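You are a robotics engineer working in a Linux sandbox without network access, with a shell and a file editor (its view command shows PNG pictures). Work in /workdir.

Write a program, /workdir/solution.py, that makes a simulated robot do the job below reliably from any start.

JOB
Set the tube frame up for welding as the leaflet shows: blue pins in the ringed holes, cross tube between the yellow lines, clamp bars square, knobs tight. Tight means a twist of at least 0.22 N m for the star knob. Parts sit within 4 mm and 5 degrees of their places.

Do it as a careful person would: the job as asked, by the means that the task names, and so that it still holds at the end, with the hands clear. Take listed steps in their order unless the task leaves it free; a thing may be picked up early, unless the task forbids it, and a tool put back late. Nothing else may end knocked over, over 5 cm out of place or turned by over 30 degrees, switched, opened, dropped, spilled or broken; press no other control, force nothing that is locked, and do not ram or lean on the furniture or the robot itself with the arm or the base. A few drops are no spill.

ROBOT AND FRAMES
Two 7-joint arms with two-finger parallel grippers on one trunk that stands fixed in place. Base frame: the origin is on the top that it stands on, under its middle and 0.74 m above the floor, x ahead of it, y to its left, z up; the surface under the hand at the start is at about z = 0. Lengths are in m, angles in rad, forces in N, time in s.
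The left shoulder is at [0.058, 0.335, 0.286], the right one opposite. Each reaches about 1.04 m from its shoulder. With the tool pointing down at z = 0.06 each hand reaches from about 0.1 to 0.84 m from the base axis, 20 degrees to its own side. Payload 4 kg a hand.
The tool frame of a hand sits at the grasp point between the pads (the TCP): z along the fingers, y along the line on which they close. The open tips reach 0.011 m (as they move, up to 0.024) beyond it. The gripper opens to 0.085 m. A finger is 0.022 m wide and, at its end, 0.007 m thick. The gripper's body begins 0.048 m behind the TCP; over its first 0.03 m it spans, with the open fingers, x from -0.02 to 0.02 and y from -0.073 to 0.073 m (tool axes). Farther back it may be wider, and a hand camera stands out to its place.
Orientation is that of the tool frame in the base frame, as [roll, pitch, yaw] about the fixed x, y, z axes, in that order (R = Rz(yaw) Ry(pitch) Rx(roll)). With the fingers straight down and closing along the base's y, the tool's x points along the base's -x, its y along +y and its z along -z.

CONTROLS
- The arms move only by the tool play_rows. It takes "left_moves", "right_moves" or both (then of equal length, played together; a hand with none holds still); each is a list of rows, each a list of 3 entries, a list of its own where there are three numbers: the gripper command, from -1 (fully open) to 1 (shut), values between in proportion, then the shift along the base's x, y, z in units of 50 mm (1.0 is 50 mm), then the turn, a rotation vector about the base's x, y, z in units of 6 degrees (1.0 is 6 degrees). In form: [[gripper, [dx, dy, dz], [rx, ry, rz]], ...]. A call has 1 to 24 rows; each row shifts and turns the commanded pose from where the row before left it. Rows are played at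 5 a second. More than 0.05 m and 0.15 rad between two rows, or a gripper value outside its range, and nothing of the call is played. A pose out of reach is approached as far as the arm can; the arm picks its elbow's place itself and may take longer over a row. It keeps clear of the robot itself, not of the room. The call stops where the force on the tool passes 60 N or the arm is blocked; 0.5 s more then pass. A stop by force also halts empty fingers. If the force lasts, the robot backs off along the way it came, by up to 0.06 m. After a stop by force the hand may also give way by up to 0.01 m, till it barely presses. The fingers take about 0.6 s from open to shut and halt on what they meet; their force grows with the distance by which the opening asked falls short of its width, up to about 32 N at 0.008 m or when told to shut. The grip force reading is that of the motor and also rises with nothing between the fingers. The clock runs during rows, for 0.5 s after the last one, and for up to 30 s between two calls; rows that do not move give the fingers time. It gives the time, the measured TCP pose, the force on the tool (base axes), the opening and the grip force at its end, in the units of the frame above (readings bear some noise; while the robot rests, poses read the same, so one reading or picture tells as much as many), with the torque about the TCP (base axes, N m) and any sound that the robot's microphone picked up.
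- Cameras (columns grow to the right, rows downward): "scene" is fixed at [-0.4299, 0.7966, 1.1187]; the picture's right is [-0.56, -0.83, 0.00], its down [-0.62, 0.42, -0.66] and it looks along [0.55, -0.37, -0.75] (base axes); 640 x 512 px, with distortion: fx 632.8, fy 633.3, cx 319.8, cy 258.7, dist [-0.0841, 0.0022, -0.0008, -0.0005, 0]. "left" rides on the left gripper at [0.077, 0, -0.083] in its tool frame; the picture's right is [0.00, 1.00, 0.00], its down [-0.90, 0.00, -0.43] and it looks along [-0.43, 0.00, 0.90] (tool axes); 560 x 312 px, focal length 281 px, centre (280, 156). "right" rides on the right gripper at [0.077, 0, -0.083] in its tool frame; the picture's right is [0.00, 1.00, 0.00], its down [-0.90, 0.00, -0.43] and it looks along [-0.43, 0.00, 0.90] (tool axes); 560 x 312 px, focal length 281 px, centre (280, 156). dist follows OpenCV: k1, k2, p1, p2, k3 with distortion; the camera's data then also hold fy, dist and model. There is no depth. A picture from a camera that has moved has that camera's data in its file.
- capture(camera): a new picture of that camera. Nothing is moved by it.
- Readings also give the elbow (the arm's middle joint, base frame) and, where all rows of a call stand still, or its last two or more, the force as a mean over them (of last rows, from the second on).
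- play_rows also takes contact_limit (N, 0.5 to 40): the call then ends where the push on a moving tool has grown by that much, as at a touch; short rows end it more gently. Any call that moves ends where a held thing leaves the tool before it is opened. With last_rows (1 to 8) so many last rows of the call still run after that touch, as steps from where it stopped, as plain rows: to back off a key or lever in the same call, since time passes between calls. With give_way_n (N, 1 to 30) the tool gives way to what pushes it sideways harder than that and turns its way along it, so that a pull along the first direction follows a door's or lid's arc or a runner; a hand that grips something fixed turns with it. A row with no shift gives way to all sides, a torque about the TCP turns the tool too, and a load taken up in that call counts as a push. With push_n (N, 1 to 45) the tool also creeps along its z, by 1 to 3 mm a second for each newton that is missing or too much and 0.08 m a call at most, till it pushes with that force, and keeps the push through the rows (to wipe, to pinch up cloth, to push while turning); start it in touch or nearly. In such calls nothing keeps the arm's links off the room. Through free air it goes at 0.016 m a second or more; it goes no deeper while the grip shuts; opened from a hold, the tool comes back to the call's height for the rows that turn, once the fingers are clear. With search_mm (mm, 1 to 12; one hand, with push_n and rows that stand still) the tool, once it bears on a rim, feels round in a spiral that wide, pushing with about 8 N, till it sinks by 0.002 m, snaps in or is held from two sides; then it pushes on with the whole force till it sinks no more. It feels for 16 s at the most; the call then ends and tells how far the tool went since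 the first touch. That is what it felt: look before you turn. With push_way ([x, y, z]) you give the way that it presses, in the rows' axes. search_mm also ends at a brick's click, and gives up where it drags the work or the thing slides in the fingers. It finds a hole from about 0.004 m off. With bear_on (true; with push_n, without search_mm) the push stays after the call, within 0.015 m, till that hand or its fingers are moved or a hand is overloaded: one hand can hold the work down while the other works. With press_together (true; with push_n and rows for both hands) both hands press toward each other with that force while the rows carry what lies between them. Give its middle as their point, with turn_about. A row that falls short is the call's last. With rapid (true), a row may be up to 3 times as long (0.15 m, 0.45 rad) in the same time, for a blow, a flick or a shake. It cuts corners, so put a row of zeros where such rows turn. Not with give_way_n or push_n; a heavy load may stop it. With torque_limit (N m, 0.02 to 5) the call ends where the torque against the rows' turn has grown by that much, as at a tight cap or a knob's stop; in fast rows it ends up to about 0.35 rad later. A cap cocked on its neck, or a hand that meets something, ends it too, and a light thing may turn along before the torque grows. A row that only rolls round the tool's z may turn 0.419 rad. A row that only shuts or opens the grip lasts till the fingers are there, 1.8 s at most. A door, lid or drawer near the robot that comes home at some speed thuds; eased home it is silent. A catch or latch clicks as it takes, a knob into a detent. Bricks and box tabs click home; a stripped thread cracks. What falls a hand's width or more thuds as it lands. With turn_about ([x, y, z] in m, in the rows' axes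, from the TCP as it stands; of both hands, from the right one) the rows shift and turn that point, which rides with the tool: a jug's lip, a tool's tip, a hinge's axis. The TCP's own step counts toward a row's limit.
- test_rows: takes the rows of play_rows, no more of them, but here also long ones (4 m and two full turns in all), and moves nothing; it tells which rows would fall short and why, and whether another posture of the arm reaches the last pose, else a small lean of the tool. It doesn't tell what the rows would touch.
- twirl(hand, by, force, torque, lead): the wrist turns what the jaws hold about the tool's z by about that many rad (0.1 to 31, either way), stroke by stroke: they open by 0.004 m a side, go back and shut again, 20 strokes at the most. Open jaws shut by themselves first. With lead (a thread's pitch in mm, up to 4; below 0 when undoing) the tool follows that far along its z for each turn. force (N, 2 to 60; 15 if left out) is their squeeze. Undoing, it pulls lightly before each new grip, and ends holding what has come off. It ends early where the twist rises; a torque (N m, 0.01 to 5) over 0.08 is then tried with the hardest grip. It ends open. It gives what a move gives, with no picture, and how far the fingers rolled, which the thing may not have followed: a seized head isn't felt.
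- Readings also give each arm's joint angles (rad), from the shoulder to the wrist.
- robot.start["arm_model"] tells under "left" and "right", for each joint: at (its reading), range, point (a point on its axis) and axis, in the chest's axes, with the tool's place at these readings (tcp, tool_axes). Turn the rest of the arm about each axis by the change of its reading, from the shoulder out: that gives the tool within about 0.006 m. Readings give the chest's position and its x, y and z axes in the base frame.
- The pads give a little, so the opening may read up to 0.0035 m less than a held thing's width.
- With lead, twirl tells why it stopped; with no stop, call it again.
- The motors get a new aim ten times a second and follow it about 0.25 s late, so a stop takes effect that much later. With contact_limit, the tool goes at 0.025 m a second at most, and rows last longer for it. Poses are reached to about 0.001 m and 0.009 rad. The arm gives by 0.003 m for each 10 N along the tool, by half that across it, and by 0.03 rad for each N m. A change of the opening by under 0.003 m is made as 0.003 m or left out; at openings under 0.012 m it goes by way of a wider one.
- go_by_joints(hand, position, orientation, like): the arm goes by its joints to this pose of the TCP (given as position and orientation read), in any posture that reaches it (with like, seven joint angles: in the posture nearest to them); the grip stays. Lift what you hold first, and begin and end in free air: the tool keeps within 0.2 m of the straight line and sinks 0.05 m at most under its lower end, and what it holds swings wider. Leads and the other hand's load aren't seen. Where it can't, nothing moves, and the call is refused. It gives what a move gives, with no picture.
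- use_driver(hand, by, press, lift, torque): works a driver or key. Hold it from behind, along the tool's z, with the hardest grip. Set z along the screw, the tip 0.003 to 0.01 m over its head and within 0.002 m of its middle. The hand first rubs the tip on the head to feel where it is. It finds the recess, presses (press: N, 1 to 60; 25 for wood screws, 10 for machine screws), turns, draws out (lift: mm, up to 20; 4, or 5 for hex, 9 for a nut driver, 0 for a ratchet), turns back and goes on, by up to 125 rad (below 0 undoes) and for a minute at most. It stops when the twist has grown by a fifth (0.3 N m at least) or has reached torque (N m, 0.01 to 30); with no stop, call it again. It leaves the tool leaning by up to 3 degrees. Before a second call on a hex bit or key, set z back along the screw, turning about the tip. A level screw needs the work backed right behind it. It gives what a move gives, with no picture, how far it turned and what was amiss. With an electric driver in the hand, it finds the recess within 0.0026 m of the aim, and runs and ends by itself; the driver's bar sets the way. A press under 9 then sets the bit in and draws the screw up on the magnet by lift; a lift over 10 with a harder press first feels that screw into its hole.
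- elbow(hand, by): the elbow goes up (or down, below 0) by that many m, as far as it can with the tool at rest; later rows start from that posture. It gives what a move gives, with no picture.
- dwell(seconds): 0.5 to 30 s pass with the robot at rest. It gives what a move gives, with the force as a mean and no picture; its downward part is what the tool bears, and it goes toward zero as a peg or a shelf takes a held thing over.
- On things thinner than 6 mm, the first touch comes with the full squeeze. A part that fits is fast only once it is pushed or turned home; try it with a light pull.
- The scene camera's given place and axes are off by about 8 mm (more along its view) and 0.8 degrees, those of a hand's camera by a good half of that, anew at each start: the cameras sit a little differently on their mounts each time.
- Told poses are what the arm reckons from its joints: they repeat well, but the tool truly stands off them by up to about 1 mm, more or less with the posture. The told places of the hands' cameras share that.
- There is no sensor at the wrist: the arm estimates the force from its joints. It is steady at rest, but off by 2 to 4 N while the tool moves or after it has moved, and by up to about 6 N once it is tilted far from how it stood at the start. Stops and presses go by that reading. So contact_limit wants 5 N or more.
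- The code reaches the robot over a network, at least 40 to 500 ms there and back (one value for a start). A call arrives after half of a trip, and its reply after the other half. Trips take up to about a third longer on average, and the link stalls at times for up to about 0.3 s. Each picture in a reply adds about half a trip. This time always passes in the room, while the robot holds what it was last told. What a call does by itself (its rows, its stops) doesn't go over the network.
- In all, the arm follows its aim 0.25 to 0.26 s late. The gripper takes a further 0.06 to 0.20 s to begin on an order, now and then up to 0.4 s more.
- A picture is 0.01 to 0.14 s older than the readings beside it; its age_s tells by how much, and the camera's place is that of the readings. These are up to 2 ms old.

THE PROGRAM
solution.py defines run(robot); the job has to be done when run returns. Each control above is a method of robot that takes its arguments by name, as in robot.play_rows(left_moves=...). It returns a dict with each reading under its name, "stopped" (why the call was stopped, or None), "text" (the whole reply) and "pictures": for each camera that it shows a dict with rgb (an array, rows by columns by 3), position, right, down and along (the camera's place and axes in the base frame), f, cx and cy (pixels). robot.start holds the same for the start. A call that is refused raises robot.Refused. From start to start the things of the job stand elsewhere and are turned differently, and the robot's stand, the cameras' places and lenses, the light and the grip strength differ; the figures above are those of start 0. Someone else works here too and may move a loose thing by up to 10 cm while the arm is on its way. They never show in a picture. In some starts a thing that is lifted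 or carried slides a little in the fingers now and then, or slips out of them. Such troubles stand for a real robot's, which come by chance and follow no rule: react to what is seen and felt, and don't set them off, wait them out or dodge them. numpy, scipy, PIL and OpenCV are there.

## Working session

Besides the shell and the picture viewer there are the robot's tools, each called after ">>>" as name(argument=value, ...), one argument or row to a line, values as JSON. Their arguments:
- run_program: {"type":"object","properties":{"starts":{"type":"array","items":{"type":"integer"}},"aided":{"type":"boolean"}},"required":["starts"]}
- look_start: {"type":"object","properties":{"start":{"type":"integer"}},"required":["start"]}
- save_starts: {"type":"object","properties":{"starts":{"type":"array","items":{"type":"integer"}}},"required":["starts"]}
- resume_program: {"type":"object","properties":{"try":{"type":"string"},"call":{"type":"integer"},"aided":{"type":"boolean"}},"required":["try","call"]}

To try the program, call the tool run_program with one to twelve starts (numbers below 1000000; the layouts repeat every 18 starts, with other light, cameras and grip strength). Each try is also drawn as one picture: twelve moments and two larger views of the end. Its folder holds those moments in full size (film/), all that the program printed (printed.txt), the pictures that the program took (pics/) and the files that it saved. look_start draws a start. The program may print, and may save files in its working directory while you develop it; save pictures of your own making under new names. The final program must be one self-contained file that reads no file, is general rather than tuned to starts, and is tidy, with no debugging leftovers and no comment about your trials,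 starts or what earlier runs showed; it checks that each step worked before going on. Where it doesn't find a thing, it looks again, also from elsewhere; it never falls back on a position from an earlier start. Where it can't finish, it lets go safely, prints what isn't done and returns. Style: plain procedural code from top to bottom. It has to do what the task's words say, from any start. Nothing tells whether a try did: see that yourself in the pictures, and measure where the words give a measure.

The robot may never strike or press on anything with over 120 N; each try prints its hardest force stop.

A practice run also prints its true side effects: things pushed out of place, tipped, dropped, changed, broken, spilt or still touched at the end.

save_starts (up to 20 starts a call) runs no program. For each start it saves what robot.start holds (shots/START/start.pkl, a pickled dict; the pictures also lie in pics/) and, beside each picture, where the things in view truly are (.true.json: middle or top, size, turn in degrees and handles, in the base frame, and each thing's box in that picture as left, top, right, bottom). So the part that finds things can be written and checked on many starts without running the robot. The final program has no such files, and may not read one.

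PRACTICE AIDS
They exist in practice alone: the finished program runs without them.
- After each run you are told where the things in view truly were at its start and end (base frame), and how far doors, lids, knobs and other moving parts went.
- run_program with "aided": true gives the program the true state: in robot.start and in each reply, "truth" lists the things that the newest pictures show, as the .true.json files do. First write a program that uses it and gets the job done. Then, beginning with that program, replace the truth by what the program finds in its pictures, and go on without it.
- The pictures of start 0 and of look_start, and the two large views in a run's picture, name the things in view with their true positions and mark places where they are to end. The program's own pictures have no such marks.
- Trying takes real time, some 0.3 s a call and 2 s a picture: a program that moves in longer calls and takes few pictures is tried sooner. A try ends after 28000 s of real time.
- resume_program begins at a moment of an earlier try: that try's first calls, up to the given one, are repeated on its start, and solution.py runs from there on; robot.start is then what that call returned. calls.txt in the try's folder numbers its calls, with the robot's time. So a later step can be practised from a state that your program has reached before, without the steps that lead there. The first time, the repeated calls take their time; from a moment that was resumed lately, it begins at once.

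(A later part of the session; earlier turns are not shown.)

```bash
cd /workdir && cat src/25_parts.py src/27_find.py
```

```text
# ---------------------------------------------------------------- the parts' shapes

def new_part(kind, at, axes):
    return SimpleNamespace(kind=kind, at=np.array(at, float), axes=np.array(axes, float), quality=0.0, shown=0.0,
                           views=[], sure=False)


def rings(*sizes, at=(0.0, 0.0, 0.0), count=20):
    return np.vstack([circle(radius, z, count) for radius, z in sizes]) + at


def bar_corners(kind):
    length, width, height = HALF[kind]
    cut = 2 * width if kind in MITRED else 0.0
    return np.array([(x * (length - cut * (y < 0)), y * width, z * height)
                     for z in (1, -1) for x, y in ((1, 1), (-1, 1), (-1, -1), (1, -1))])


# Each part as convex pieces.
PIECES = {kind: [bar_corners(kind)] for kind in TUBES + ("clamp bar",)}
PIECES["pin"] = [rings((0.0125, -0.011), (0.0125, 0.009), (0.0105, 0.011)), rings((0.008, -0.011), (0.008, -0.0255), (0.0065, -0.027))]
PIECES["knob"] = [rings((0.0115, -0.012), (0.0115, 0.012))] + [
    rings((0.0072, -0.001), (0.008, 0.0003), (0.008, 0.0107), (0.0072, 0.012), at=at, count=14) for at in circle(0.0145, count=5)]


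def corners_of(part, piece=None):
    return part.at + (np.vstack(PIECES[part.kind]) if piece is None else piece) @ part.axes.T


def spine_of(part):
    return part.at + np.linspace(-1, 1, 9)[:, None] * HALF[part.kind][0] * part.axes[:, 0]


def is_upright(part):
    return part.axes[2, 2] > 0.97


def in_pin_block(part):
    return part.kind == "pin" and is_upright(part) and abs(part.at[2] - 0.011 - PIN_BLOCK_TOP) < 0.003


def on_stud(part):
    studs = on_plate(STUDS)[:, :2]
    return np.linalg.norm(studs - part.at[:2], axis=1).min() < 0.012 and part.at[2] < PLATE_TOP + STUD_HEIGHT + 0.01


def top_face(part):
    """The corners, in order, of the side of a tube or bar that faces up most."""
    corners = PIECES[part.kind][0]
    k = 1 + np.argmax(np.abs(part.axes[2, 1:]))
    face = corners[corners[:, k] * part.axes[2, k] > 0]
    return face[np.argsort(np.arctan2(face[:, 3 - k] / HALF[part.kind][3 - k], face[:, 0]))]


def showing(part):
    """The pieces whose outlines can be seen, each with its tone. Of a shiny tube that is the top alone."""
    if part.kind in TUBES:
        return [(top_face(part), "pale")]
    pieces = [(piece, TONE[part.kind]) for piece in PIECES[part.kind]]
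    if part.kind == "clamp bar" and is_upright(part) and not on_stud(part):
        return pieces + [(circle(0.0044, 0.005, 16), "black")]
    if part.kind == "knob" and abs(part.axes[2, 2]) > 0.8:
        return pieces + [(circle(0.004, 0.0115 * np.sign(part.axes[2, 2]), 28), "black")]
    return pieces[:1] if part.kind == "pin" and is_upright(part) else pieces


def hull_of(pixels):
    """The convex outline of pixels: the numbers of its corners and the outward normals of its sides."""
    order = cv2.convexHull(pixels.astype(np.float32), returnPoints=False)[:, 0]
    sides = pixels[np.roll(order, -1)] - pixels[order]
    return order, unit(sides[:, ::-1] * [1, -1])


def outside_by(corners, pixels):
    """How far pixels are outside the convex outline of corners."""
    order, normals = hull_of(corners)
    return (pixels @ normals.T - np.sum(corners[order] * normals, axis=1)).max(axis=-1)


def hiders(part, view):
    """The other known parts close to this one in the picture, as (pixels of their corners, top)."""
    own, near = project(view, corners_of(part)), []
    for other in W.parts:
        corners = corners_of(other)
        pixels = project(view, corners)
        if not same_part(part, other) and (pixels.min(axis=0) < own.max(axis=0) + 8).all() and (
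                pixels.max(axis=0) > own.min(axis=0) - 8).all():
            near.append((pixels, corners[:, 2].max()))
    return near


def same_part(part, other):
    return part.kind == other.kind and np.linalg.norm(part.at - other.at) < 0.016


def outline(part, view, hidden_by):
    """Samples along a part's outline in a view: points, pixels, outward normals, tones, and which ones show."""
    pieces = [(corners_of(part, piece), tone) for piece, tone in showing(part)]
    drawn = [project(view, corners) for corners, _ in pieces]
    samples = []
    for k, (corners, tone) in enumerate(pieces):
        order, normals = hull_of(drawn[k])
        after = np.roll(order, -1)
        counts = np.interp(np.linalg.norm(drawn[k][after] - drawn[k][order], axis=1), (2.5, 35, 400, 1200), (1, 14, 14, 60)).astype(int)
        side = np.repeat(np.arange(len(order)), counts)
        share = (np.arange(len(side)) - (np.cumsum(counts) - counts)[side] + 1) / (counts[side] + 1)
        points = corners[order][side] + share[:, None] * (corners[after] - corners[order])[side]
        pixels = project(view, points)
        free = np.ones(len(points), bool)
        for j, (_, other_tone) in enumerate(pieces):
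            if j != k and other_tone == tone:
                free &= outside_by(drawn[j], pixels) > 0.7
        samples.append((points[free], pixels[free], normals[side][free], np.full(free.sum(), tone)))
    points, pixels, normals, tones = (np.concatenate(column) for column in zip(*samples))
    shown = in_view(view, pixels + 2 * normals) & unhidden(view.at[None], points)[0]
    if part.kind == "knob" and over_plate(back_project(view, project(view, part.at), PLATE_TOP), 0.01):
        shown &= (tones == "black") | (sample(view.tones["dark"], pixels + 4 * normals) < KNOB_GROUND)
    for corners, top in hidden_by:
        shown &= (points[:, 2] > top + 0.003) | (outside_by(corners, pixels) > 2.5)
    return points, pixels, normals, tones, shown


def outline_misses(part, view, hidden_by, reach):
    """For the outline's samples that show: how the pose moves them, how far off the picture's edge is
    (in m at the part), and how clear that edge is; also the share of the outline that shows."""
    points, pixels, normals, tones, shown = outline(part, view, hidden_by)
    points, pixels, normals, tones = points[shown], pixels[shown], normals[shown], tones[shown]
    local = (points - view.at) @ view.axes
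    pixel_size = np.linalg.norm(part.at - view.at) / view.f
    miss, clear = np.zeros((2, len(points)))
    for tone in set(tones):
        some = tones == tone
        found, slope = steepest(view.tones[tone], pixels[some], -normals[some], np.ceil(max(2, reach / pixel_size)))
        miss[some], clear[some] = np.sum((found - pixels[some]) * normals[some], axis=1), np.clip(slope / 0.08 - 0.2, 0, 1)
    push = np.column_stack([normals, -np.sum(normals * local[:, :2], axis=1) / local[:, 2]]) @ view.axes.T
    push *= (view.f / local[:, 2])[:, None]
    tolerance = 0.6 + 0.001 / pixel_size
    return np.hstack([push, np.cross(points - part.at, push)]) / tolerance, miss / tolerance, clear, shown.mean()


def shows(view, points):
    return in_view(view, project(view, points)) & unhidden(view.at[None], points)[0]


def fitted(part, views, freedom, reaches=(0.006, 0.003, 0.002), frame=np.eye(3)):
    """A copy of the part, moved to match its outline in the views.

    freedom tells how far it may be off: three shifts and three turns, along the axes of frame.
    """
    part, total = new_part(part.kind, part.at, part.axes), np.zeros(6)
    views = [view for view in views if shows(view, spine_of(part)).any()]
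    hidden = [hiders(part, view) for view in views]
    stiffness, both = np.diag(1 / np.square(np.maximum(freedom, 1e-7))), np.kron(np.eye(2), frame)
    for reach in (*reaches, 0.002) if views else ():
        rows, misses, clears, shares = zip(*[outline_misses(part, view, hidden_by, reach)
                                             for view, hidden_by in zip(views, hidden)])
        rows, misses, clears, step = np.vstack(rows) @ both, np.concatenate(misses), np.concatenate(clears), np.zeros(6)
        for scale in (reach / 0.001, reach / 0.002, 0.6, 0.6):
            weight = clears / (1 + ((misses - rows @ step) / scale) ** 2) ** 2
            step = np.linalg.solve(rows.T * weight @ rows + stiffness, rows.T * weight @ misses - stiffness @ total)
        total += step
        part.at, part.axes = part.at + frame @ step[:3], turned(frame @ step[3:]) @ part.axes
        part.quality = np.sum(clears * (np.abs(misses - rows @ step) < 1)) / max(len(misses), 12)
        part.shown, part.views = max(shares), views
    return part


# ---------------------------------------------------------------- finding parts in pictures

def depth_below(kind, axes):
    """How far a part with these axes reaches below its middle; a pin's shank may be in a hole."""
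    pieces = PIECES[kind][:1] if kind == "pin" else PIECES[kind]
    return -(np.vstack(pieces) @ axes[2]).min()


def levels_under(kind, point):
    """The heights on which a part may rest here, the likeliest first."""
    if over_plate(point, 0.005):
        return [PLATE_TOP + rise for rise in {"pin": (0, 0.016, 0.02), "knob": (0.03, 0, 0.02)}.get(kind, (0, 0.02))]
    return [PIN_BLOCK_TOP, 0.0, 0.016] if kind == "pin" else [0.0, PIN_BLOCK_TOP]


def canonical(part):
    """The same part, with those of its alike axes that put z up most and, for a pin, y level."""
    if part.kind == "pin":
        side = np.cross(UP, part.axes[:, 2]) + [0, 1e-9, 0]
        part.axes = np.column_stack([np.cross(unit(side), part.axes[:, 2]), unit(side), part.axes[:, 2]])
    elif part.kind != "knob":
        alike = [np.eye(3), turned([0, np.pi, 0])]
        alike += [turned([side * np.pi / 2, 0, 0]) for side in (-1, 1) if part.kind == "cross tube"]
        part.axes = max((part.axes @ turn for turn in alike), key=lambda axes: axes[2, 2])
    return part


def laid_flat(part):
    """The part on its nearest flat side, on the nearest level that may bear it."""
    if part.kind in ROUND and abs(part.axes[2, 2]) < 0.7:
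        up = unit(UP - part.axes[2, 2] * part.axes[:, 2])
    else:
        k = 2 if part.kind in ROUND else 1 + np.argmax(np.abs(part.axes[2, 1:]))
        up = part.axes[:, k] * np.sign(part.axes[2, k])
    axes = Rotation.align_vectors([UP], [up])[0].as_matrix() @ part.axes
    heights = np.add(levels_under(part.kind, part.at), depth_below(part.kind, axes))
    return new_part(part.kind, [*part.at[:2], heights[np.argmin(np.abs(heights - part.at[2]))]], axes)


def measured(part, views, reaches=(0.006, 0.003, 0.002)):
    """The part as it lies in the views: flat, unless it matches clearly better aslant."""
    flat = fitted(laid_flat(part), views, FLAT, reaches)
    if flat.quality > 0.92:
        return canonical(flat)
    free = fitted(part, views, FREE, reaches)
    flat = max(flat, fitted(laid_flat(free), views, FLAT, reaches[1:]), key=quality)
    return canonical(flat if flat.quality > free.quality - 0.12 else free)


def quality(part):
    return part.quality


def covered(view, pixel, kinds):
    """Whether a pixel belongs to a known part of these kinds."""
    return any(part.kind in kinds and outside_by(project(view, corners_of(part)), pixel) < 4 for part in W.parts)


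def on_bench(point):
    return block_distances(point, tall_obstacles()) > 0 and (np.abs(to_plate(point)) < (0.8, 0.5)).all()


def blobs(view, kind):
    """The pixels of patches that have a round part's tone and about its size, the clearest first."""
    radius, least, contrast = {"pin": (0.009, 0.45, 0.4), "knob": (0.017, -2.45, 0.22)}[kind]
    steps = np.arange(-1.3, 1.3, 0.0025 / view.at[2]) * view.at[2]
    points = np.stack(np.meshgrid(view.at[0] + steps, view.at[1] + steps, [0.03]), axis=-1)[:, :, 0]
    pixels, cells = project(view, points), radius / 0.0025
    tone = sample(view.tones[TONE[kind]], pixels)
    inside, blurred = cv2.GaussianBlur(tone, (0, 0), cells / 2), cv2.GaussianBlur(tone, (0, 0), 1.0)
    rim = [np.roll(blurred, np.round(step[:2]).astype(int), axis=(0, 1)) for step in circle(cells + 5.5, count=8)]
    score = (inside - np.sort(rim, axis=0)[5]) * (inside > least) * in_view(view, pixels)
    peaks = (score > contrast) & (score == ndimage.maximum_filter(score, int(3 * cells)))
    if kind == "knob":
        peaks &= ~over_plate(points, -0.005)
    return [pixels[peaks][k] for k in np.argsort(-score[peaks]) if on_bench(points[peaks][k])]


def round_guesses(view, kind, pixel, fallen):
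    """Poses that a pin or knob seen at this pixel may have; a fallen one may lie any way up."""
    turns = [spin(yaw) for yaw in ((0.0,) if kind == "pin" else (0.0, 0.42, 0.84))]
    ways = [np.eye(3)]
    if fallen:
        ways += [turned([0, np.pi, 0])] + [spin(k * np.pi / 4) @ turned([0, tilt, 0])
                                           for tilt in (np.pi / 2, 0.7, 2.4) for k in range(8)]
    levels = levels_under(kind, back_project(view, pixel, 0.04))
    for way, turn, level in itertools.product(ways, turns, levels if fallen else levels[:1]):
        axes = way @ turn
        middle = back_project(view, pixel, level + depth_below(kind, axes))
        yield new_part(kind, middle + 0.004 * axes[:, 2] * (kind == "pin") * [1, 1, 0], axes)


def round_parts(views, kind, fallen):
    for view in views:
        for pixel in blobs(view, kind):
            if not covered(view, pixel, HALF):
                guesses = [(likeness(guess, views), guess) for guess in round_guesses(view, kind, pixel, fallen)]
                guesses = [guess for score, guess in sorted(guesses, key=lambda pair: -pair[0])[:6] if score > 0.35]
                if guesses:
                    yield max((measured(guess, views, (0.008, 0.005, 0.003)) for guess in guesses), key=quality)


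def likeness(part, views):
    """A quick and lenient measure of how well a part's outline matches the views."""
    steps = [np.zeros(5)]
    for view in views:
        if shows(view, part.at[None])[0]:
            _, pixels, normals, _, shown = outline(part, view, [])
            normals = normals * 0.004 * view.f / np.linalg.norm(part.at - view.at)
            tone = view.tones[TONE[part.kind]]
            steps.append(np.clip(sample(tone, pixels - normals) - sample(tone, pixels + normals), -0.5, 0.5)[shown])
    return np.concatenate(steps).mean() / 0.5


def edge_score(views, tone, points, outward):
    """How clearly the tone falls outward at each point, as a mean over the views that show it."""
    total, count = np.full(points.shape[:-1], 0.15), 0.5
    span = outward * (0.004 if tone == "red" else 0.0028)
    for view in views:
        inner, outer = project(view, points - span), project(view, points + span)
        shown = in_view(view, outer)
        total = total + shown * np.clip((sample(view.tones[tone], inner) - sample(view.tones[tone], outer)) / 0.4, -1, 1)
        count = count + shown
    return total / count


def straight_edges(view, tone):
    """The straight edges in a picture as pairs of pixels, the longest first."""
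    picture = np.clip(view.tones[tone] * 50 + (100 if tone == "red" else -50), 0, 255).astype(np.uint8)
    found = cv2.createLineSegmentDetector(scale=0.6).detect(picture)[0]
    edges = np.zeros((0, 2, 2)) if found is None else found.reshape(-1, 2, 2).astype(float)
    lengths = np.linalg.norm(edges[:, 1] - edges[:, 0], axis=1)
    return [edges[k] for k in np.argsort(-lengths) if lengths[k] > 22 and in_view(view, edges[k].mean(axis=0)[None])[0]]


def strip_along(edge, view, views, kind, fallen):
    """The middle and axes of a top face of this kind's width that has this edge; None if there is none."""
    _, width, height = HALF[kind]
    tops = np.add(levels_under(kind, back_project(view, edge.mean(axis=0), 0.04)), 2 * height)
    heights = [(top, top) for top in tops]
    if fallen:
        heights += list(itertools.product(np.arange(0.01, 0.11, 0.005), repeat=2))
    heights = np.array(heights * 2)
    ends = back_project(view, edge, heights[:, :, None])
    ends[len(ends) // 2:] = ends[len(ends) // 2:, ::-1]
    along = unit(ends[:, 1] - ends[:, 0])
    across = unit(np.cross(UP, along))
    middles = ends[:, :1] + np.linspace(0.1, 0.9, 6)[:, None] * (ends[:, 1:] - ends[:, :1]) + width * across[:, None]
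    views = [other for other in views if unhidden(other.at[None], middles[0]).all()]
    score = np.minimum(*[edge_score(views, TONE[kind], middles + side * width * across[:, None],
                                    side * across[:, None]).mean(axis=1) for side in (-1, 1)])
    k = np.argmax(score - 0.15 * np.abs(along[:, 2]) - (np.abs(along[:, 2]) > 0.65))
    if score[k] < 0.4 or not on_bench(middles[k].mean(axis=0)):
        return None
    return middles[k].mean(axis=0), np.column_stack([along[k], across[k], np.cross(along[k], across[k])])


def part_on_strip(middle, axes, views, kind, roll):
    """The part with its top face on a strip, shifted along it to where its outline matches best."""
    part = new_part(kind, middle - HALF[kind][2] * axes[:, 2], axes @ turned([roll, 0, 0]))
    face = corners_of(part, top_face(part))
    sides = np.roll(face, -1, axis=0) - face
    outward = unit(np.cross(sides, axes[:, 2]))
    outward *= np.sign(outward[0] @ (face[0] - middle))
    shifts = np.arange(-HALF[kind][0], HALF[kind][0], 0.002)[:, None] * axes[:, 0]
    points = face[:, None] + np.linspace(0.12, 0.88, 7)[:, None] * sides[:, None] + shifts[:, None, None]
    views = [view for view in views if unhidden(view.at[None], spine_of(part)).all()]
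    score = edge_score(views, TONE[kind], points, outward[:, None]).mean(axis=(1, 2))
    part.at, part.quality = part.at + shifts[np.argmax(score)], score.max() - 0.05 * abs(np.sin(roll))
    return part


def long_parts(views, kinds, fallen):
    rolls = {kind: [0.0, np.pi, np.pi / 2, -np.pi / 2][:4 if fallen else 2] if kind in MITRED else [0.0] for kind in kinds}
    for view in views:
        for edge in straight_edges(view, TONE[kinds[0]]):
            strip = not covered(view, edge.mean(axis=0), TUBES + kinds) and strip_along(edge, view, views, kinds[0], fallen)
            if strip:
                guess = max((part_on_strip(*strip, views, kind, roll) for kind in kinds for roll in rolls[kind]), key=quality)
                if guess.quality > 0.45:
                    yield measured(canonical(guess), views)


def covering(view, shapes):
    """1 where these convex shapes are in the picture."""
    mask = np.zeros(view.rgb.shape[:2], np.uint8)
    for corners in shapes:
        if shows(view, np.vstack([corners, corners.mean(axis=0)])).any():
            cv2.fillConvexPoly(mask, cv2.convexHull(np.round(project(view, corners)).astype(np.int32)), 1)
    return mask


def odd_spot(views):
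    """Where on the jig the views show something dark that doesn't belong there; None if nowhere.

    A black knob hardly stands out from the plate, but it has sharp edges and hides what is pale or red.
    """
    spots = on_plate(np.stack(np.meshgrid(np.arange(-0.18, 0.18, 0.0025), np.arange(-0.13, 0.13, 0.0025)), axis=-1), 0.018)
    shapes = ([corners_of(part) for part in W.parts] + [circle(0.0085) + hole for hole in on_plate(HOLES)]
              + [rings((0.005, 0), (0.005, STUD_HEIGHT), at=stud) for stud in on_plate(STUDS)])
    total, count = np.zeros(spots.shape[:2]), 0.3
    for view in views:
        grey, pixels = np.log(view.smooth.mean(axis=-1) + 25), project(view, spots)
        sharp = np.abs(cv2.GaussianBlur(grey, (0, 0), 0.8) - cv2.GaussianBlur(grey, (0, 0), 1.8))
        bare = over_plate(back_project(view, np.indices(grey.shape)[::-1].transpose(1, 2, 0), PLATE_TOP))
        bare &= (covering(view, shapes) == 0) & (yellowness(view) < 12) & (view.fingers == 0)
        tops = covering(view, [corners_of(part, top_face(part)) for part in W.parts if part.kind not in ROUND])
        tops &= (covering(view, [corners_of(part) for part in known("knob")]) == 0) & (view.fingers == 0)
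        odd = (cv2.erode(bare.astype(np.uint8), np.ones((9, 9))) * np.clip(sharp / 0.015 - 0.7, 0, 1)
               + cv2.erode(tops, np.ones((5, 5))) * (view.tones["dark"] > -2.2))
        total += ndimage.gaussian_filter(sample(odd.astype(np.float32), pixels) * in_view(view, pixels), 4)
        count += ndimage.gaussian_filter(1.0 * in_view(view, pixels), 4)
    score = total / count
    return spots[np.unravel_index(score.argmax(), score.shape)] if score.max() > 0.14 else None


def known(kind):
    return [part for part in W.parts if part.kind == kind]


def forget(part):
    W.parts = [other for other in W.parts if other is not part]


def mislaid(part):
    """Note that a part is not where it was thought to be, so that it is looked for from there on."""
    forget(part)
    W.last_seen[part.kind] = part.at
    W.sought.discard(part.kind)


def find_parts(views, kind, fallen=False):
    """Add the missing parts of this kind (of tubes, all kinds) that show in the views to the known ones."""
    kinds = tuple(other for other in (TUBES if kind in TUBES else (kind,)) if len(known(other)) < COUNT[other])
    if not kinds:
        return
    first = len(W.parts)
    for part in round_parts(views, kind, fallen) if kind in ROUND else long_parts(views, kinds, fallen):
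        doubted = part.quality < 0.95 and any(same_part(part, other) for other in W.ruled_out)
        if part.quality > 0.68 and part.shown > 0.5 and not doubted and not any(same_part(part, other) for other in W.parts):
            W.parts.append(part)
    W.parts, found = W.parts[:first], W.parts[first:]
    for part in sorted(found, key=lambda part: -part.quality - 0.3 * part.shown - 0.1 * min(len(part.views), 2)):
        if len(known(part.kind)) < COUNT[part.kind]:
            part.sure = not fallen and part.quality > 0.88 and part.shown > 0.8 and part.axes[2, 2] > 0.9999
            W.parts.append(part)
    for view in views:
        update_map(view)


def update_map(view):
    """Lower the map where a view shows the green bench or a known part; the rest counts as clutter."""
    red, green, blue = np.moveaxis(cv2.blur(view.smooth, (3, 3)), -1, 0)
    bench = (green - red > 0.045 * (green + red)) & (np.abs(blue - green) < 0.08 * (blue + green))
    explained = covering(view, [corners_of(part) for part in W.parts])
    near = np.linalg.norm(MAP_POINTS - view.at * [1, 1, 0], axis=-1) < 1.5 * view.at[2]
    pixels, heights = project(view, MAP_POINTS[near]), W.heights[near]
    shown = in_view(view, pixels)
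    heights[shown & (sample(cv2.dilate(explained, np.ones((7, 7))), pixels) > 0) & (heights > PIN_BLOCK_TOP)] = 0
    heights[shown & (sample(cv2.erode(bench.astype(np.uint8), np.ones((2, 2))), pixels) > 0)] = 0
    W.heights[near] = heights
    W.heights[over_plate(MAP_POINTS, 0.004)] = 0
    if W.leaflet is not None:
        W.heights[block_distances(MAP_POINTS, W.leaflet[None]) < 0.012] = 0
    for part in filter(in_pin_block, W.parts):
        distance = np.linalg.norm(MAP_POINTS - part.at * [1, 1, 0], axis=-1)
        W.heights[(distance < 0.022) | ((distance < 0.05) & (W.heights > 0))] = PIN_BLOCK_TOP
    for top in (PIN_BLOCK_TOP, CLUTTER_TOP):
        taken = cv2.morphologyEx((W.heights >= top).astype(np.uint8), cv2.MORPH_OPEN, np.ones((3, 3)))
        W.distance_to[top] = cv2.distanceTransform(1 - taken, cv2.DIST_L2, 5) * CELL - CELL / 2
```

```bash
cd /workdir && cat src/30_arm.py src/40_plan.py src/45_view.py
```

```text
# ---------------------------------------------------------------- driving the arms

def note(reply):
    W.now = reply
    return reply


def pose_now(hand):
    return pose_of(np.array(W.now[hand + "_position"], float),
                   Rotation.from_euler("xyz", W.now[hand + "_orientation"]).as_matrix())


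def opening(hand):
    return W.now[hand + "_finger_gap"]


def difference(goal, pose):
    change = goal - pose
    change[..., 3] = wrap(change[..., 3])
    return change


def line(start, end, step):
    """Poses along a straight move, close enough together to be one row each."""
    change = difference(end, start)
    count = int(np.ceil(max(np.linalg.norm(change[:3]) / step, np.linalg.norm(change[3:]) / 0.11, 1e-3)))
    return start + np.outer(np.arange(1, count + 1) / count, change)


def rows_through(hand, poses, step):
    """Rows for play_rows that lead from the present pose through the given ones."""
    rows, last = [], pose_now(hand)
    for goal in poses:
        for pose in line(last, goal, step):
            turn = Rotation.from_matrix(axes_of(pose) @ axes_of(last).T).as_rotvec()
            rows.append([W.grip[hand], ((pose - last)[:3] / 0.05).tolist(), (turn / np.radians(6)).tolist()])
            last = pose
    return rows


def still_row(hand):
    return [W.grip[hand], [0.0, 0.0, 0.0], [0.0, 0.0, 0.0]]


def play(hand, rows, **options):
    """Play rows, as many as there are; returns why they were stopped, if they were."""
    for k in range(0, len(rows), 24):
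        if note(W.robot.play_rows(**{hand + "_moves": rows[k:k + 24]}, **options))["stopped"]:
            return W.now["stopped"]
    return None


def set_jaws(hand, gap):
    W.grip[hand] = float(np.clip(1 - gap / 0.0425, -1, 1))
    play(hand, [still_row(hand)])


def shift(hand, goal, step=0.02, **options):
    """A straight move; returns why it was stopped, if it was."""
    return play(hand, rows_through(hand, [goal], step) + [still_row(hand)], **options)


def must_shift(hand, goal, step=0.02):
    heed(hand, shift(hand, goal, step))


def heed(hand, stop=None):
    """Raise Trouble if the hand was stopped, or has lost what it held."""
    if W.held[hand] is not None and (opening(hand) < 0.006 or "left the tool" in (stop or "")):
        raise Trouble("the %s slipped out of the %s hand" % (W.held[hand].kind, hand))
    if stop:
        raise Trouble("the %s hand was stopped: %s" % (hand, stop))


def look(hand):
    return make_view(W.robot.capture(camera=hand)["pictures"][hand], hand, opening(hand))


# ---------------------------------------------------------------- reach and clearance

def block(at, yaw, half, top, rounding=0.0, slope=0.0):
    """An upright obstacle; its top may rise by slope along its second axis."""
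    return np.array([at[0], at[1], yaw, half[0], half[1], top, rounding, slope])


def tall_obstacles():
    """The camera mast, the arms' columns and the leaflet."""
    blocks = [block((0, 0), 0, (0, 0), 0.09, 0.055), block((-0.02, 0), 0, (0.062, 0), 0.125, 0.034),
              block((-0.05, 0), 0, (0.05, 0), 1.5, 0.02)]
    blocks += [block(W.shoulder[hand], 0, (0, 0), 0.36, 0.052) for hand in HANDS]
    return blocks + ([] if W.leaflet is None else [W.leaflet])


def part_block(part):
    """The upright box, or for a round part the cylinder, that holds a part."""
    corners, yaw = corners_of(part), bearing(part.axes[:, 0])
    if part.kind in ROUND:
        return block(part.at, 0, (0, 0), corners[:, 2].max(), np.linalg.norm((corners - part.at)[:, :2], axis=1).max())
    return block(part.at, yaw, np.abs((corners - part.at) @ spin(yaw)).max(axis=0), corners[:, 2].max())


def part_balls(part):
    """Balls (x, y, z, radius) that roughly fill a part."""
    if part.kind == "pin":
        balls = [(0, 0, 0, 0.0135), (0, 0, -0.019, 0.009)]
    elif part.kind == "knob":
        balls = [(*at, 0.012) for at in circle(0.012, count=5)]
    else:
        reach = HALF[part.kind][0] - 0.01
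        balls = [(x, 0, 0, 0.012) for x in np.linspace(-reach, reach, int(reach / 0.008))]
    balls = np.array(balls)
    return np.column_stack([part.at + balls[:, :3] @ part.axes.T, balls[:, 3]])


def obstacles(but=None):
    blocks = tall_obstacles() + [block((0, 0), 0, (2, 2), 0.0)]
    if W.plate is not None:
        blocks.append(block(W.plate, W.plate[2], PLATE_HALF, PLATE_TOP))
        blocks += [block(stud, 0, (0, 0), PLATE_TOP + STUD_HEIGHT, 0.004) for stud in on_plate(STUDS)]
    return np.array(blocks + [part_block(part) for part in W.parts if part is not but])


def block_distances(points, blocks):
    x, y, yaw, length, width, top, rounding, slope = np.transpose(blocks)
    dx, dy = points[..., 0, None] - x, points[..., 1, None] - y
    along, across = dx * np.cos(yaw) + dy * np.sin(yaw), dy * np.cos(yaw) - dx * np.sin(yaw)
    beside = np.hypot(np.maximum(np.abs(along) - length, 0), np.maximum(np.abs(across) - width, 0)) - rounding
    above = (points[..., 2, None] - top - slope * np.minimum(across, 0.6 * width)) / np.hypot(1, slope)
    return np.where((beside > 0) & (above > 0), np.hypot(beside, above), np.maximum(beside, above)).min(axis=-1)


def map_value(image, points):
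    return sample(image, (points[..., :2] - MAP_CORNER) / CELL)


def clearance(balls, blocks):
    """The least distance of balls (..., n, 4) from the blocks and from the clutter on the bench."""
    distances = [np.hypot(np.maximum(map_value(image, balls), 0), np.maximum(balls[..., 2] - top, 0))
                 for top, image in W.distance_to.items()]
    return (np.min([block_distances(balls, blocks)] + distances, axis=0) - balls[..., 3]).min(axis=-1)


def tip_length(gap):
    """How far the finger tips reach beyond the TCP."""
    return np.interp(gap, [0.0, 0.025, 0.04, 0.06, 0.085], [0.024, 0.0237, 0.0224, 0.0189, 0.011])


def hand_balls(gap):
    """The gripper and its camera as balls (x, y, z, radius) in the tool frame."""
    tip, balls = tip_length(gap), []
    for side in (-1, 1):
        for back, radius in ((0.004, 0.004), (0.011, 0.0045), (0.019, 0.006), (0.029, 0.009)):
            balls += [(x * (0.0115 - radius), side * (gap / 2 + radius), tip - back, radius) for x in (-1, 0, 1)]
        balls += [(0, side * (gap / 2 + 0.016), tip - 0.045, 0.016), (0, side * 0.052, -0.063, 0.022),
                  (0, side * 0.02, -0.065, 0.022), (0.06, side * 0.025, -0.16, 0.03)]
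    balls += [(0, 0, z, 0.048) for z in (-0.11, -0.16, -0.21, -0.26, -0.31)]
    balls += [(0.082, 0, -0.088, 0.028), (0.055, 0, -0.11, 0.02)]
    return np.array(balls)


def balls_at(poses, balls):
    centres = poses[:, None, :3] + np.einsum("nij,bj->nbi", axes_of(poses), balls[:, :3])
    return np.concatenate([centres, np.broadcast_to(balls[:, 3:], centres.shape[:2] + (1,))], axis=-1)


def wrist_of(hand, poses):
    """Where the wrist is, as seen from the shoulder."""
    return poses[..., :3] - WRIST_BACK * axes_of(poses)[..., 2] - W.shoulder[hand]


def twist_of(hand, poses):
    """The wrist's roll from the middle of its range, where the camera points away from the shoulder."""
    return wrap(poses[..., 3] - bearing(wrist_of(hand, poses).T) - np.pi)


def elbow_over(wrist):
    """Where the elbow is at its highest, as seen from the shoulder."""
    span, level = np.linalg.norm(wrist, axis=1), np.hypot(wrist[:, 0], wrist[:, 1])
    lift = np.arctan2(wrist[:, 2], level) + np.arccos(
        np.clip((UPPER_ARM ** 2 + span ** 2 - FOREARM ** 2) / (2 * UPPER_ARM * span), -1, 1))
    return UPPER_ARM * np.column_stack([wrist[:, :2] * (np.cos(lift) / level)[:, None], np.sin(lift)])


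def ease(hand, poses):
    """How far (about in rad) the arm, elbow up, is from the end of its reach; below 0 is beyond it."""
    axes, wrist = axes_of(poses), wrist_of(hand, poses)
    span, level = np.linalg.norm(wrist, axis=1), np.hypot(wrist[:, 0], wrist[:, 1])
    forearm = unit(wrist - elbow_over(wrist))
    bend = np.arccos(np.clip(np.sum(forearm * axes[:, :, 2], axis=1), -1, 1))
    hinge = np.cross(axes[:, :, 2], forearm)
    roll = np.arctan2(np.sum(hinge * axes[:, :, 0], axis=1), np.sum(hinge * axes[:, :, 1], axis=1))
    mast = MAST - W.shoulder[hand][:2]
    share = np.clip(wrist[:, :2] @ mast.T / level[:, None] ** 2, 0, 1)
    off_mast = np.linalg.norm(share[..., None] * wrist[:, None, :2] - mast, axis=-1).min(axis=1)
    ahead, aside = ((wrist + W.shoulder[hand])[:, :2] * np.sign(W.shoulder[hand][:2])).T
    room = np.min([span - 0.252, 0.72 - span, level - 0.15, off_mast - 0.08, np.maximum(ahead, aside) - 0.05], axis=0)
    return np.min([8 * room, 1.97 - bend, bend - 0.25, 2.92 - np.abs(roll), 2.8 - np.abs(bearing(wrist.T))], axis=0)


def plain_posture(hand, pose):
    """Roughly the joint angles that reach a pose with the elbow up."""
    wrist, sign = wrist_of(hand, pose), 1 if hand == "right" else -1
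    upper = elbow_over(wrist[None])[0] / UPPER_ARM
    forearm = unit(wrist - UPPER_ARM * upper)
    angles = (sign * bearing(wrist), np.arcsin(upper @ heading(bearing(wrist))), 0.0, np.arccos(upper @ forearm), 0.0,
              np.arccos(forearm @ axes_of(pose)[:, 2]), sign * twist_of(hand, pose))
    return [float(angle) for angle in angles]


# ---------------------------------------------------------------- ways through the air

def swing(hand, start, end, bow=0.0):
    """Poses round the shoulder from start to end, the wrist rolling the way that its range allows."""
    first, last = ([np.hypot(*wrist_of(hand, pose)[:2]), bearing(wrist_of(hand, pose)), pose[2],
                    twist_of(hand, pose), *pose[4:]] for pose in (start, end))
    share = np.linspace(0, 1, 401)
    radius, round_, z, twist, lean, roll = (first + np.outer(share, np.subtract(last, first))).T
    radius = radius + bow * np.sin(np.pi * share)
    poses = np.column_stack([radius * np.cos(round_), radius * np.sin(round_), z, twist + round_ + np.pi, lean, roll])
    poses[:, :2] += W.shoulder[hand][:2] + WRIST_BACK * axes_of(poses)[:, :2, 2]
    steps = np.diff(poses, axis=0)
    way = np.cumsum(np.maximum(np.linalg.norm(steps[:, :3], axis=1) / 0.03, np.linalg.norm(steps[:, 3:], axis=1) / 0.09))
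    count = int(np.ceil(way[-1] + 1e-6))
    return poses[1 + np.minimum(np.searchsorted(way, np.arange(1, count + 1) * way[-1] / count), 399)]


def crossings(hand, start, end):
    """Ways across: straight, bowed, and where the mast is in the way, tucked in by the arm's own column."""
    for bow in (0.0, -0.06, 0.06, -0.13, 0.13):
        yield swing(hand, start, end, bow)
    ends = np.array([start, end])
    rounds, past_mast = bearing(wrist_of(hand, ends).T), abs(bearing(MAST[0] - W.shoulder[hand][:2])) - 0.35
    if np.abs(rounds).max() > past_mast and min(start[2], end[2]) > 0.165:
        for radius, twist in itertools.product((0.2, 0.175), (*twist_of(hand, ends), -1.5, 1.5)):
            tucked = [upright(hand, W.shoulder[hand] + radius * heading(round_), start[2], twist) for round_ in rounds]
            yield np.vstack([swing(hand, *leg) for leg in zip([start] + tucked, tucked + [end])])


def way_between(hand, start, goal, balls, blocks):
    """A clear way from start to goal: up, across and down; None if there is none."""
    ends = np.array([start, goal])
    room = clearance(balls_at(ends, balls), blocks) - 0.002
    head_room = (block_distances(balls_at(ends, balls), tall_obstacles()) - balls[:, 3]).min() - 0.003
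    least_ease = min(0.0, ease(hand, ends).min() - 0.03)
    for margin, height in itertools.product((0.02, 0.01), (0.0, 0.1, 0.115, 0.13, 0.15, 0.17, 0.2, 0.24, 0.29, 0.34)):
        first, last = (raised(pose, max(height - pose[2], 0)) for pose in ends)
        wanted = np.minimum(margin, [room[0], head_room, room[1]])
        if clearance(balls_at(np.array([first, last]), balls), blocks).min() < wanted[1]:
            continue
        for across in crossings(hand, first, last):
            legs = [line(start, first, 0.03), across, line(last, goal, 0.03)]
            if all(ease(hand, leg).min() >= least_ease and clearance(balls_at(leg, balls), blocks).min() >= need
                   for leg, need in zip(legs, wanted)):
                poses = np.vstack([start] + legs)
                return poses[1:][np.abs(wrap(np.diff(poses, axis=0))).max(axis=1) > 2e-4]
    return None


def laden(gap, held):
    return hand_balls(gap) if held is None else np.vstack([hand_balls(gap), part_balls(held)])


def route(hand, goal):
    return way_between(hand, pose_now(hand), goal, laden(opening(hand), W.held[hand]), obstacles())


def arrived(hand, goal):
    miss = difference(goal, pose_now(hand))
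    return np.linalg.norm(miss[:3]) < 0.006 and np.linalg.norm(miss[3:]) < 0.05


def swivel(hand):
    """How far the elbow has swung out of the arm's upright plane."""
    return abs(W.now[hand + "_joint angles"][2])


def go_plainly(hand, goal):
    """Go by the joints to a pose, into the posture with the elbow up."""
    try:
        note(W.robot.go_by_joints(hand=hand, position=goal[:3].tolist(), like=plain_posture(hand, goal),
                                  orientation=Rotation.from_matrix(axes_of(goal)).as_euler("xyz").tolist()))
    except W.robot.Refused:
        return
    heed(hand, W.now["stopped"])


def straighten(hand, allowed=0.45):
    """Bring the elbow back up; it wanders as the wrist rolls."""
    if swivel(hand) > allowed:
        note(W.robot.elbow(hand=hand, by=0.3))
        heed(hand)
    room = clearance(balls_at(pose_now(hand)[None], laden(opening(hand), W.held[hand])), obstacles())[0]
    if swivel(hand) > 1.5 * allowed and room > 0.008 + 0.02 * swivel(hand) ** 2:
        go_plainly(hand, pose_now(hand))


def can_follow(hand, way):
    """Ask the robot whether it can follow a way without meeting itself or a joint's end."""
    return "fall short" not in W.robot.test_rows(**{hand + "_moves": rows_through(hand, way, 0.04)[:24]})["text"]


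def follow(hand, way):
    for stretch in np.array_split(way, len(way) // 22 + 1) if len(way) else ():
        if not can_follow(hand, stretch):
            straighten(hand, 0.1)
            if not can_follow(hand, stretch):
                unwind(hand)
                raise OutOfReach("the %s arm can't follow its way" % hand)
        heed(hand, play(hand, rows_through(hand, stretch, 0.04) + [still_row(hand)]))
        if not arrived(hand, stretch[-1]):
            must_shift(hand, stretch[-1], 0.01)
        if not arrived(hand, stretch[-1]):
            unwind(hand)
            raise OutOfReach("the %s hand fell short" % hand)
        straighten(hand)


def travel(hand, goal):
    way = route(hand, goal)
    if way is None:
        raise OutOfReach("there is no clear way for the %s hand" % hand)
    follow(hand, way)


def upright(hand, point, z, twist):
    """The pose with the fingers down over a point and this roll of the wrist."""
    return np.array([*point[:2], z, wrap(bearing(point - W.shoulder[hand]) + np.pi + twist), 0.0, 0.0])


def parking_pose(hand, twist):
    """High over the bench on the hand's own side."""
    point = W.shoulder[hand] + 0.44 * heading(1.1 if hand == "left" else -0.8)
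    return upright(hand, point, 0.35, np.clip(twist, -2.3, 2.3))


def unwind(hand):
    """If the elbow has swung far out, take the arm up and by its joints back to its own side."""
    if swivel(hand) > 0.8:
        must_shift(hand, raised(pose_now(hand), 0.36 - pose_now(hand)[2]), 0.03)
        if pose_now(hand)[2] > 0.25:
            go_plainly(hand, parking_pose(hand, W.now[hand + "_joint angles"][6] * (1 if hand == "right" else -1)))


def park(hand):
    unwind(hand)
    try:
        travel(hand, parking_pose(hand, twist_of(hand, pose_now(hand))))
    except OutOfReach:
        must_shift(hand, raised(pose_now(hand), 0.36 - pose_now(hand)[2]), 0.03)
        go_plainly(hand, parking_pose(hand, twist_of(hand, pose_now(hand))))
        travel(hand, parking_pose(hand, twist_of(hand, pose_now(hand))))


def take_over(hand):
    """Give the bench to this hand: the other one gets out of its way."""
    if W.active != hand:
        park(HANDS[1 - HANDS.index(hand)])
        W.active = hand
    W.plate = W.plate_for.get(hand, W.plate)


# ---------------------------------------------------------------- choosing where to look from

def sight(poses, points, nearest):
    """How well each point shows from each pose: 0 if out of the picture, 1 from close above."""
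    axes = axes_of(poses)
    rays = points - (poses[:, :3] + axes @ CAMERA_AT)[:, None]
    local = rays @ (axes @ CAMERA_AXES)
    distance = np.linalg.norm(rays, axis=-1)
    shown = ((np.abs(local[..., 0]) < 0.88 * local[..., 2]) & (local[..., 1] > -0.48 * local[..., 2])
             & (local[..., 1] < 0.1 * local[..., 2]))
    return shown * np.maximum(-rays[..., 2] / distance, 0) ** 2 * np.minimum(1, nearest / distance)


def unhidden(cameras, points):
    """Whether no tall obstacle stands between each camera and each point."""
    shares = np.linspace(0.03, 0.85, 12)[:, None]
    along = points[None, :, None] + shares * (cameras[:, None, None] - points[None, :, None])
    return block_distances(along, tall_obstacles()).min(axis=-1) > 0.006


def go_and_look(hand, points, nearest, had, avoid=()):
    """Look from the pose that adds most to how well the points have been seen (had).

    Returns the view and how well it shows each point; the camera keeps away from the views to avoid.
    """
    aims = points[np.argsort(had, kind="stable")[:max(1, np.sum(had < 0.3))]]
    aims = np.vstack([aims[::len(aims) // 24 + 1], aims.mean(axis=0)])
    angles = np.array([(0, 0, 0, yaw, lean, 0) for yaw in np.arange(16) * np.pi / 8 for lean in (-0.45, -0.2, 0.1, 0.4)])
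    axes = axes_of(angles)
    poses = np.vstack([angles + np.pad(aim - axes @ (CAMERA_AT + distance * np.array([-0.28, 0, 0.96])), ((0, 0), (0, 3)))
                       for aim in aims for distance in nearest * np.array([0.85, 1.1, 1.45])])
    poses = poses[(ease(hand, poses) > 0.1) & (poses[:, 2] < 0.38)]
    if not len(poses):
        return None, None
    shown, now = sight(poses, points, nearest), pose_now(hand)
    cameras = poses[:, :3] + axes_of(poses) @ CAMERA_AT
    worth = (1 - 0.03 * np.abs(twist_of(hand, poses) - twist_of(hand, now))
             - 0.15 * np.linalg.norm(poses[:, :3] - now[:3], axis=1) - 0.1 * np.abs(poses[:, 4]))
    for view in avoid:
        worth *= np.minimum(1, 0.1 + np.linalg.norm((cameras - view.at)[:, :2], axis=1) / (0.5 * nearest))
    best = np.argsort(-np.maximum(shown - had, 0).sum(axis=1) * worth)[:400]
    best = best[clearance(balls_at(poses[best], hand_balls(opening(hand))), obstacles()) > 0.03][:120]
    if not len(best):
        return None, None
    shown = shown[best] * unhidden(cameras[best], points)
    gain = np.maximum(shown - had, 0).sum(axis=1) * worth[best]
    for k in np.argsort(-gain)[:min(12, np.sum(gain > 0.02 * len(points)))]:
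        try:
            travel(hand, poses[best[k]])
        except OutOfReach:
            continue
        return look(hand), shown[k]
    return None, None


def scan(hand, points, nearest=0.36, avoid=()):
    """Views, one after the other, till the points that this hand can see have all been seen."""
    points = points[block_distances(points, tall_obstacles()) > 0.01]
    had, views = np.zeros(len(points)), []
    while len(views) < 9 and np.sum(had < 0.3) > 0.02 * len(points):
        view, shown = go_and_look(hand, points, nearest, had, avoid)
        if view is None:
            break
        had = np.maximum(had, np.where(shown > 0.3, 1.0, shown))
        views.append(view)
    return views


def bench_points(u_from, u_to, v_from=-0.22, v_to=0.33):
    points = on_plate([(u, v) for u in np.arange(u_from, u_to + 0.01, 0.045) for v in np.arange(v_from, v_to, 0.045)])
    return points * [1, 1, 0] + 0.02 * UP
```

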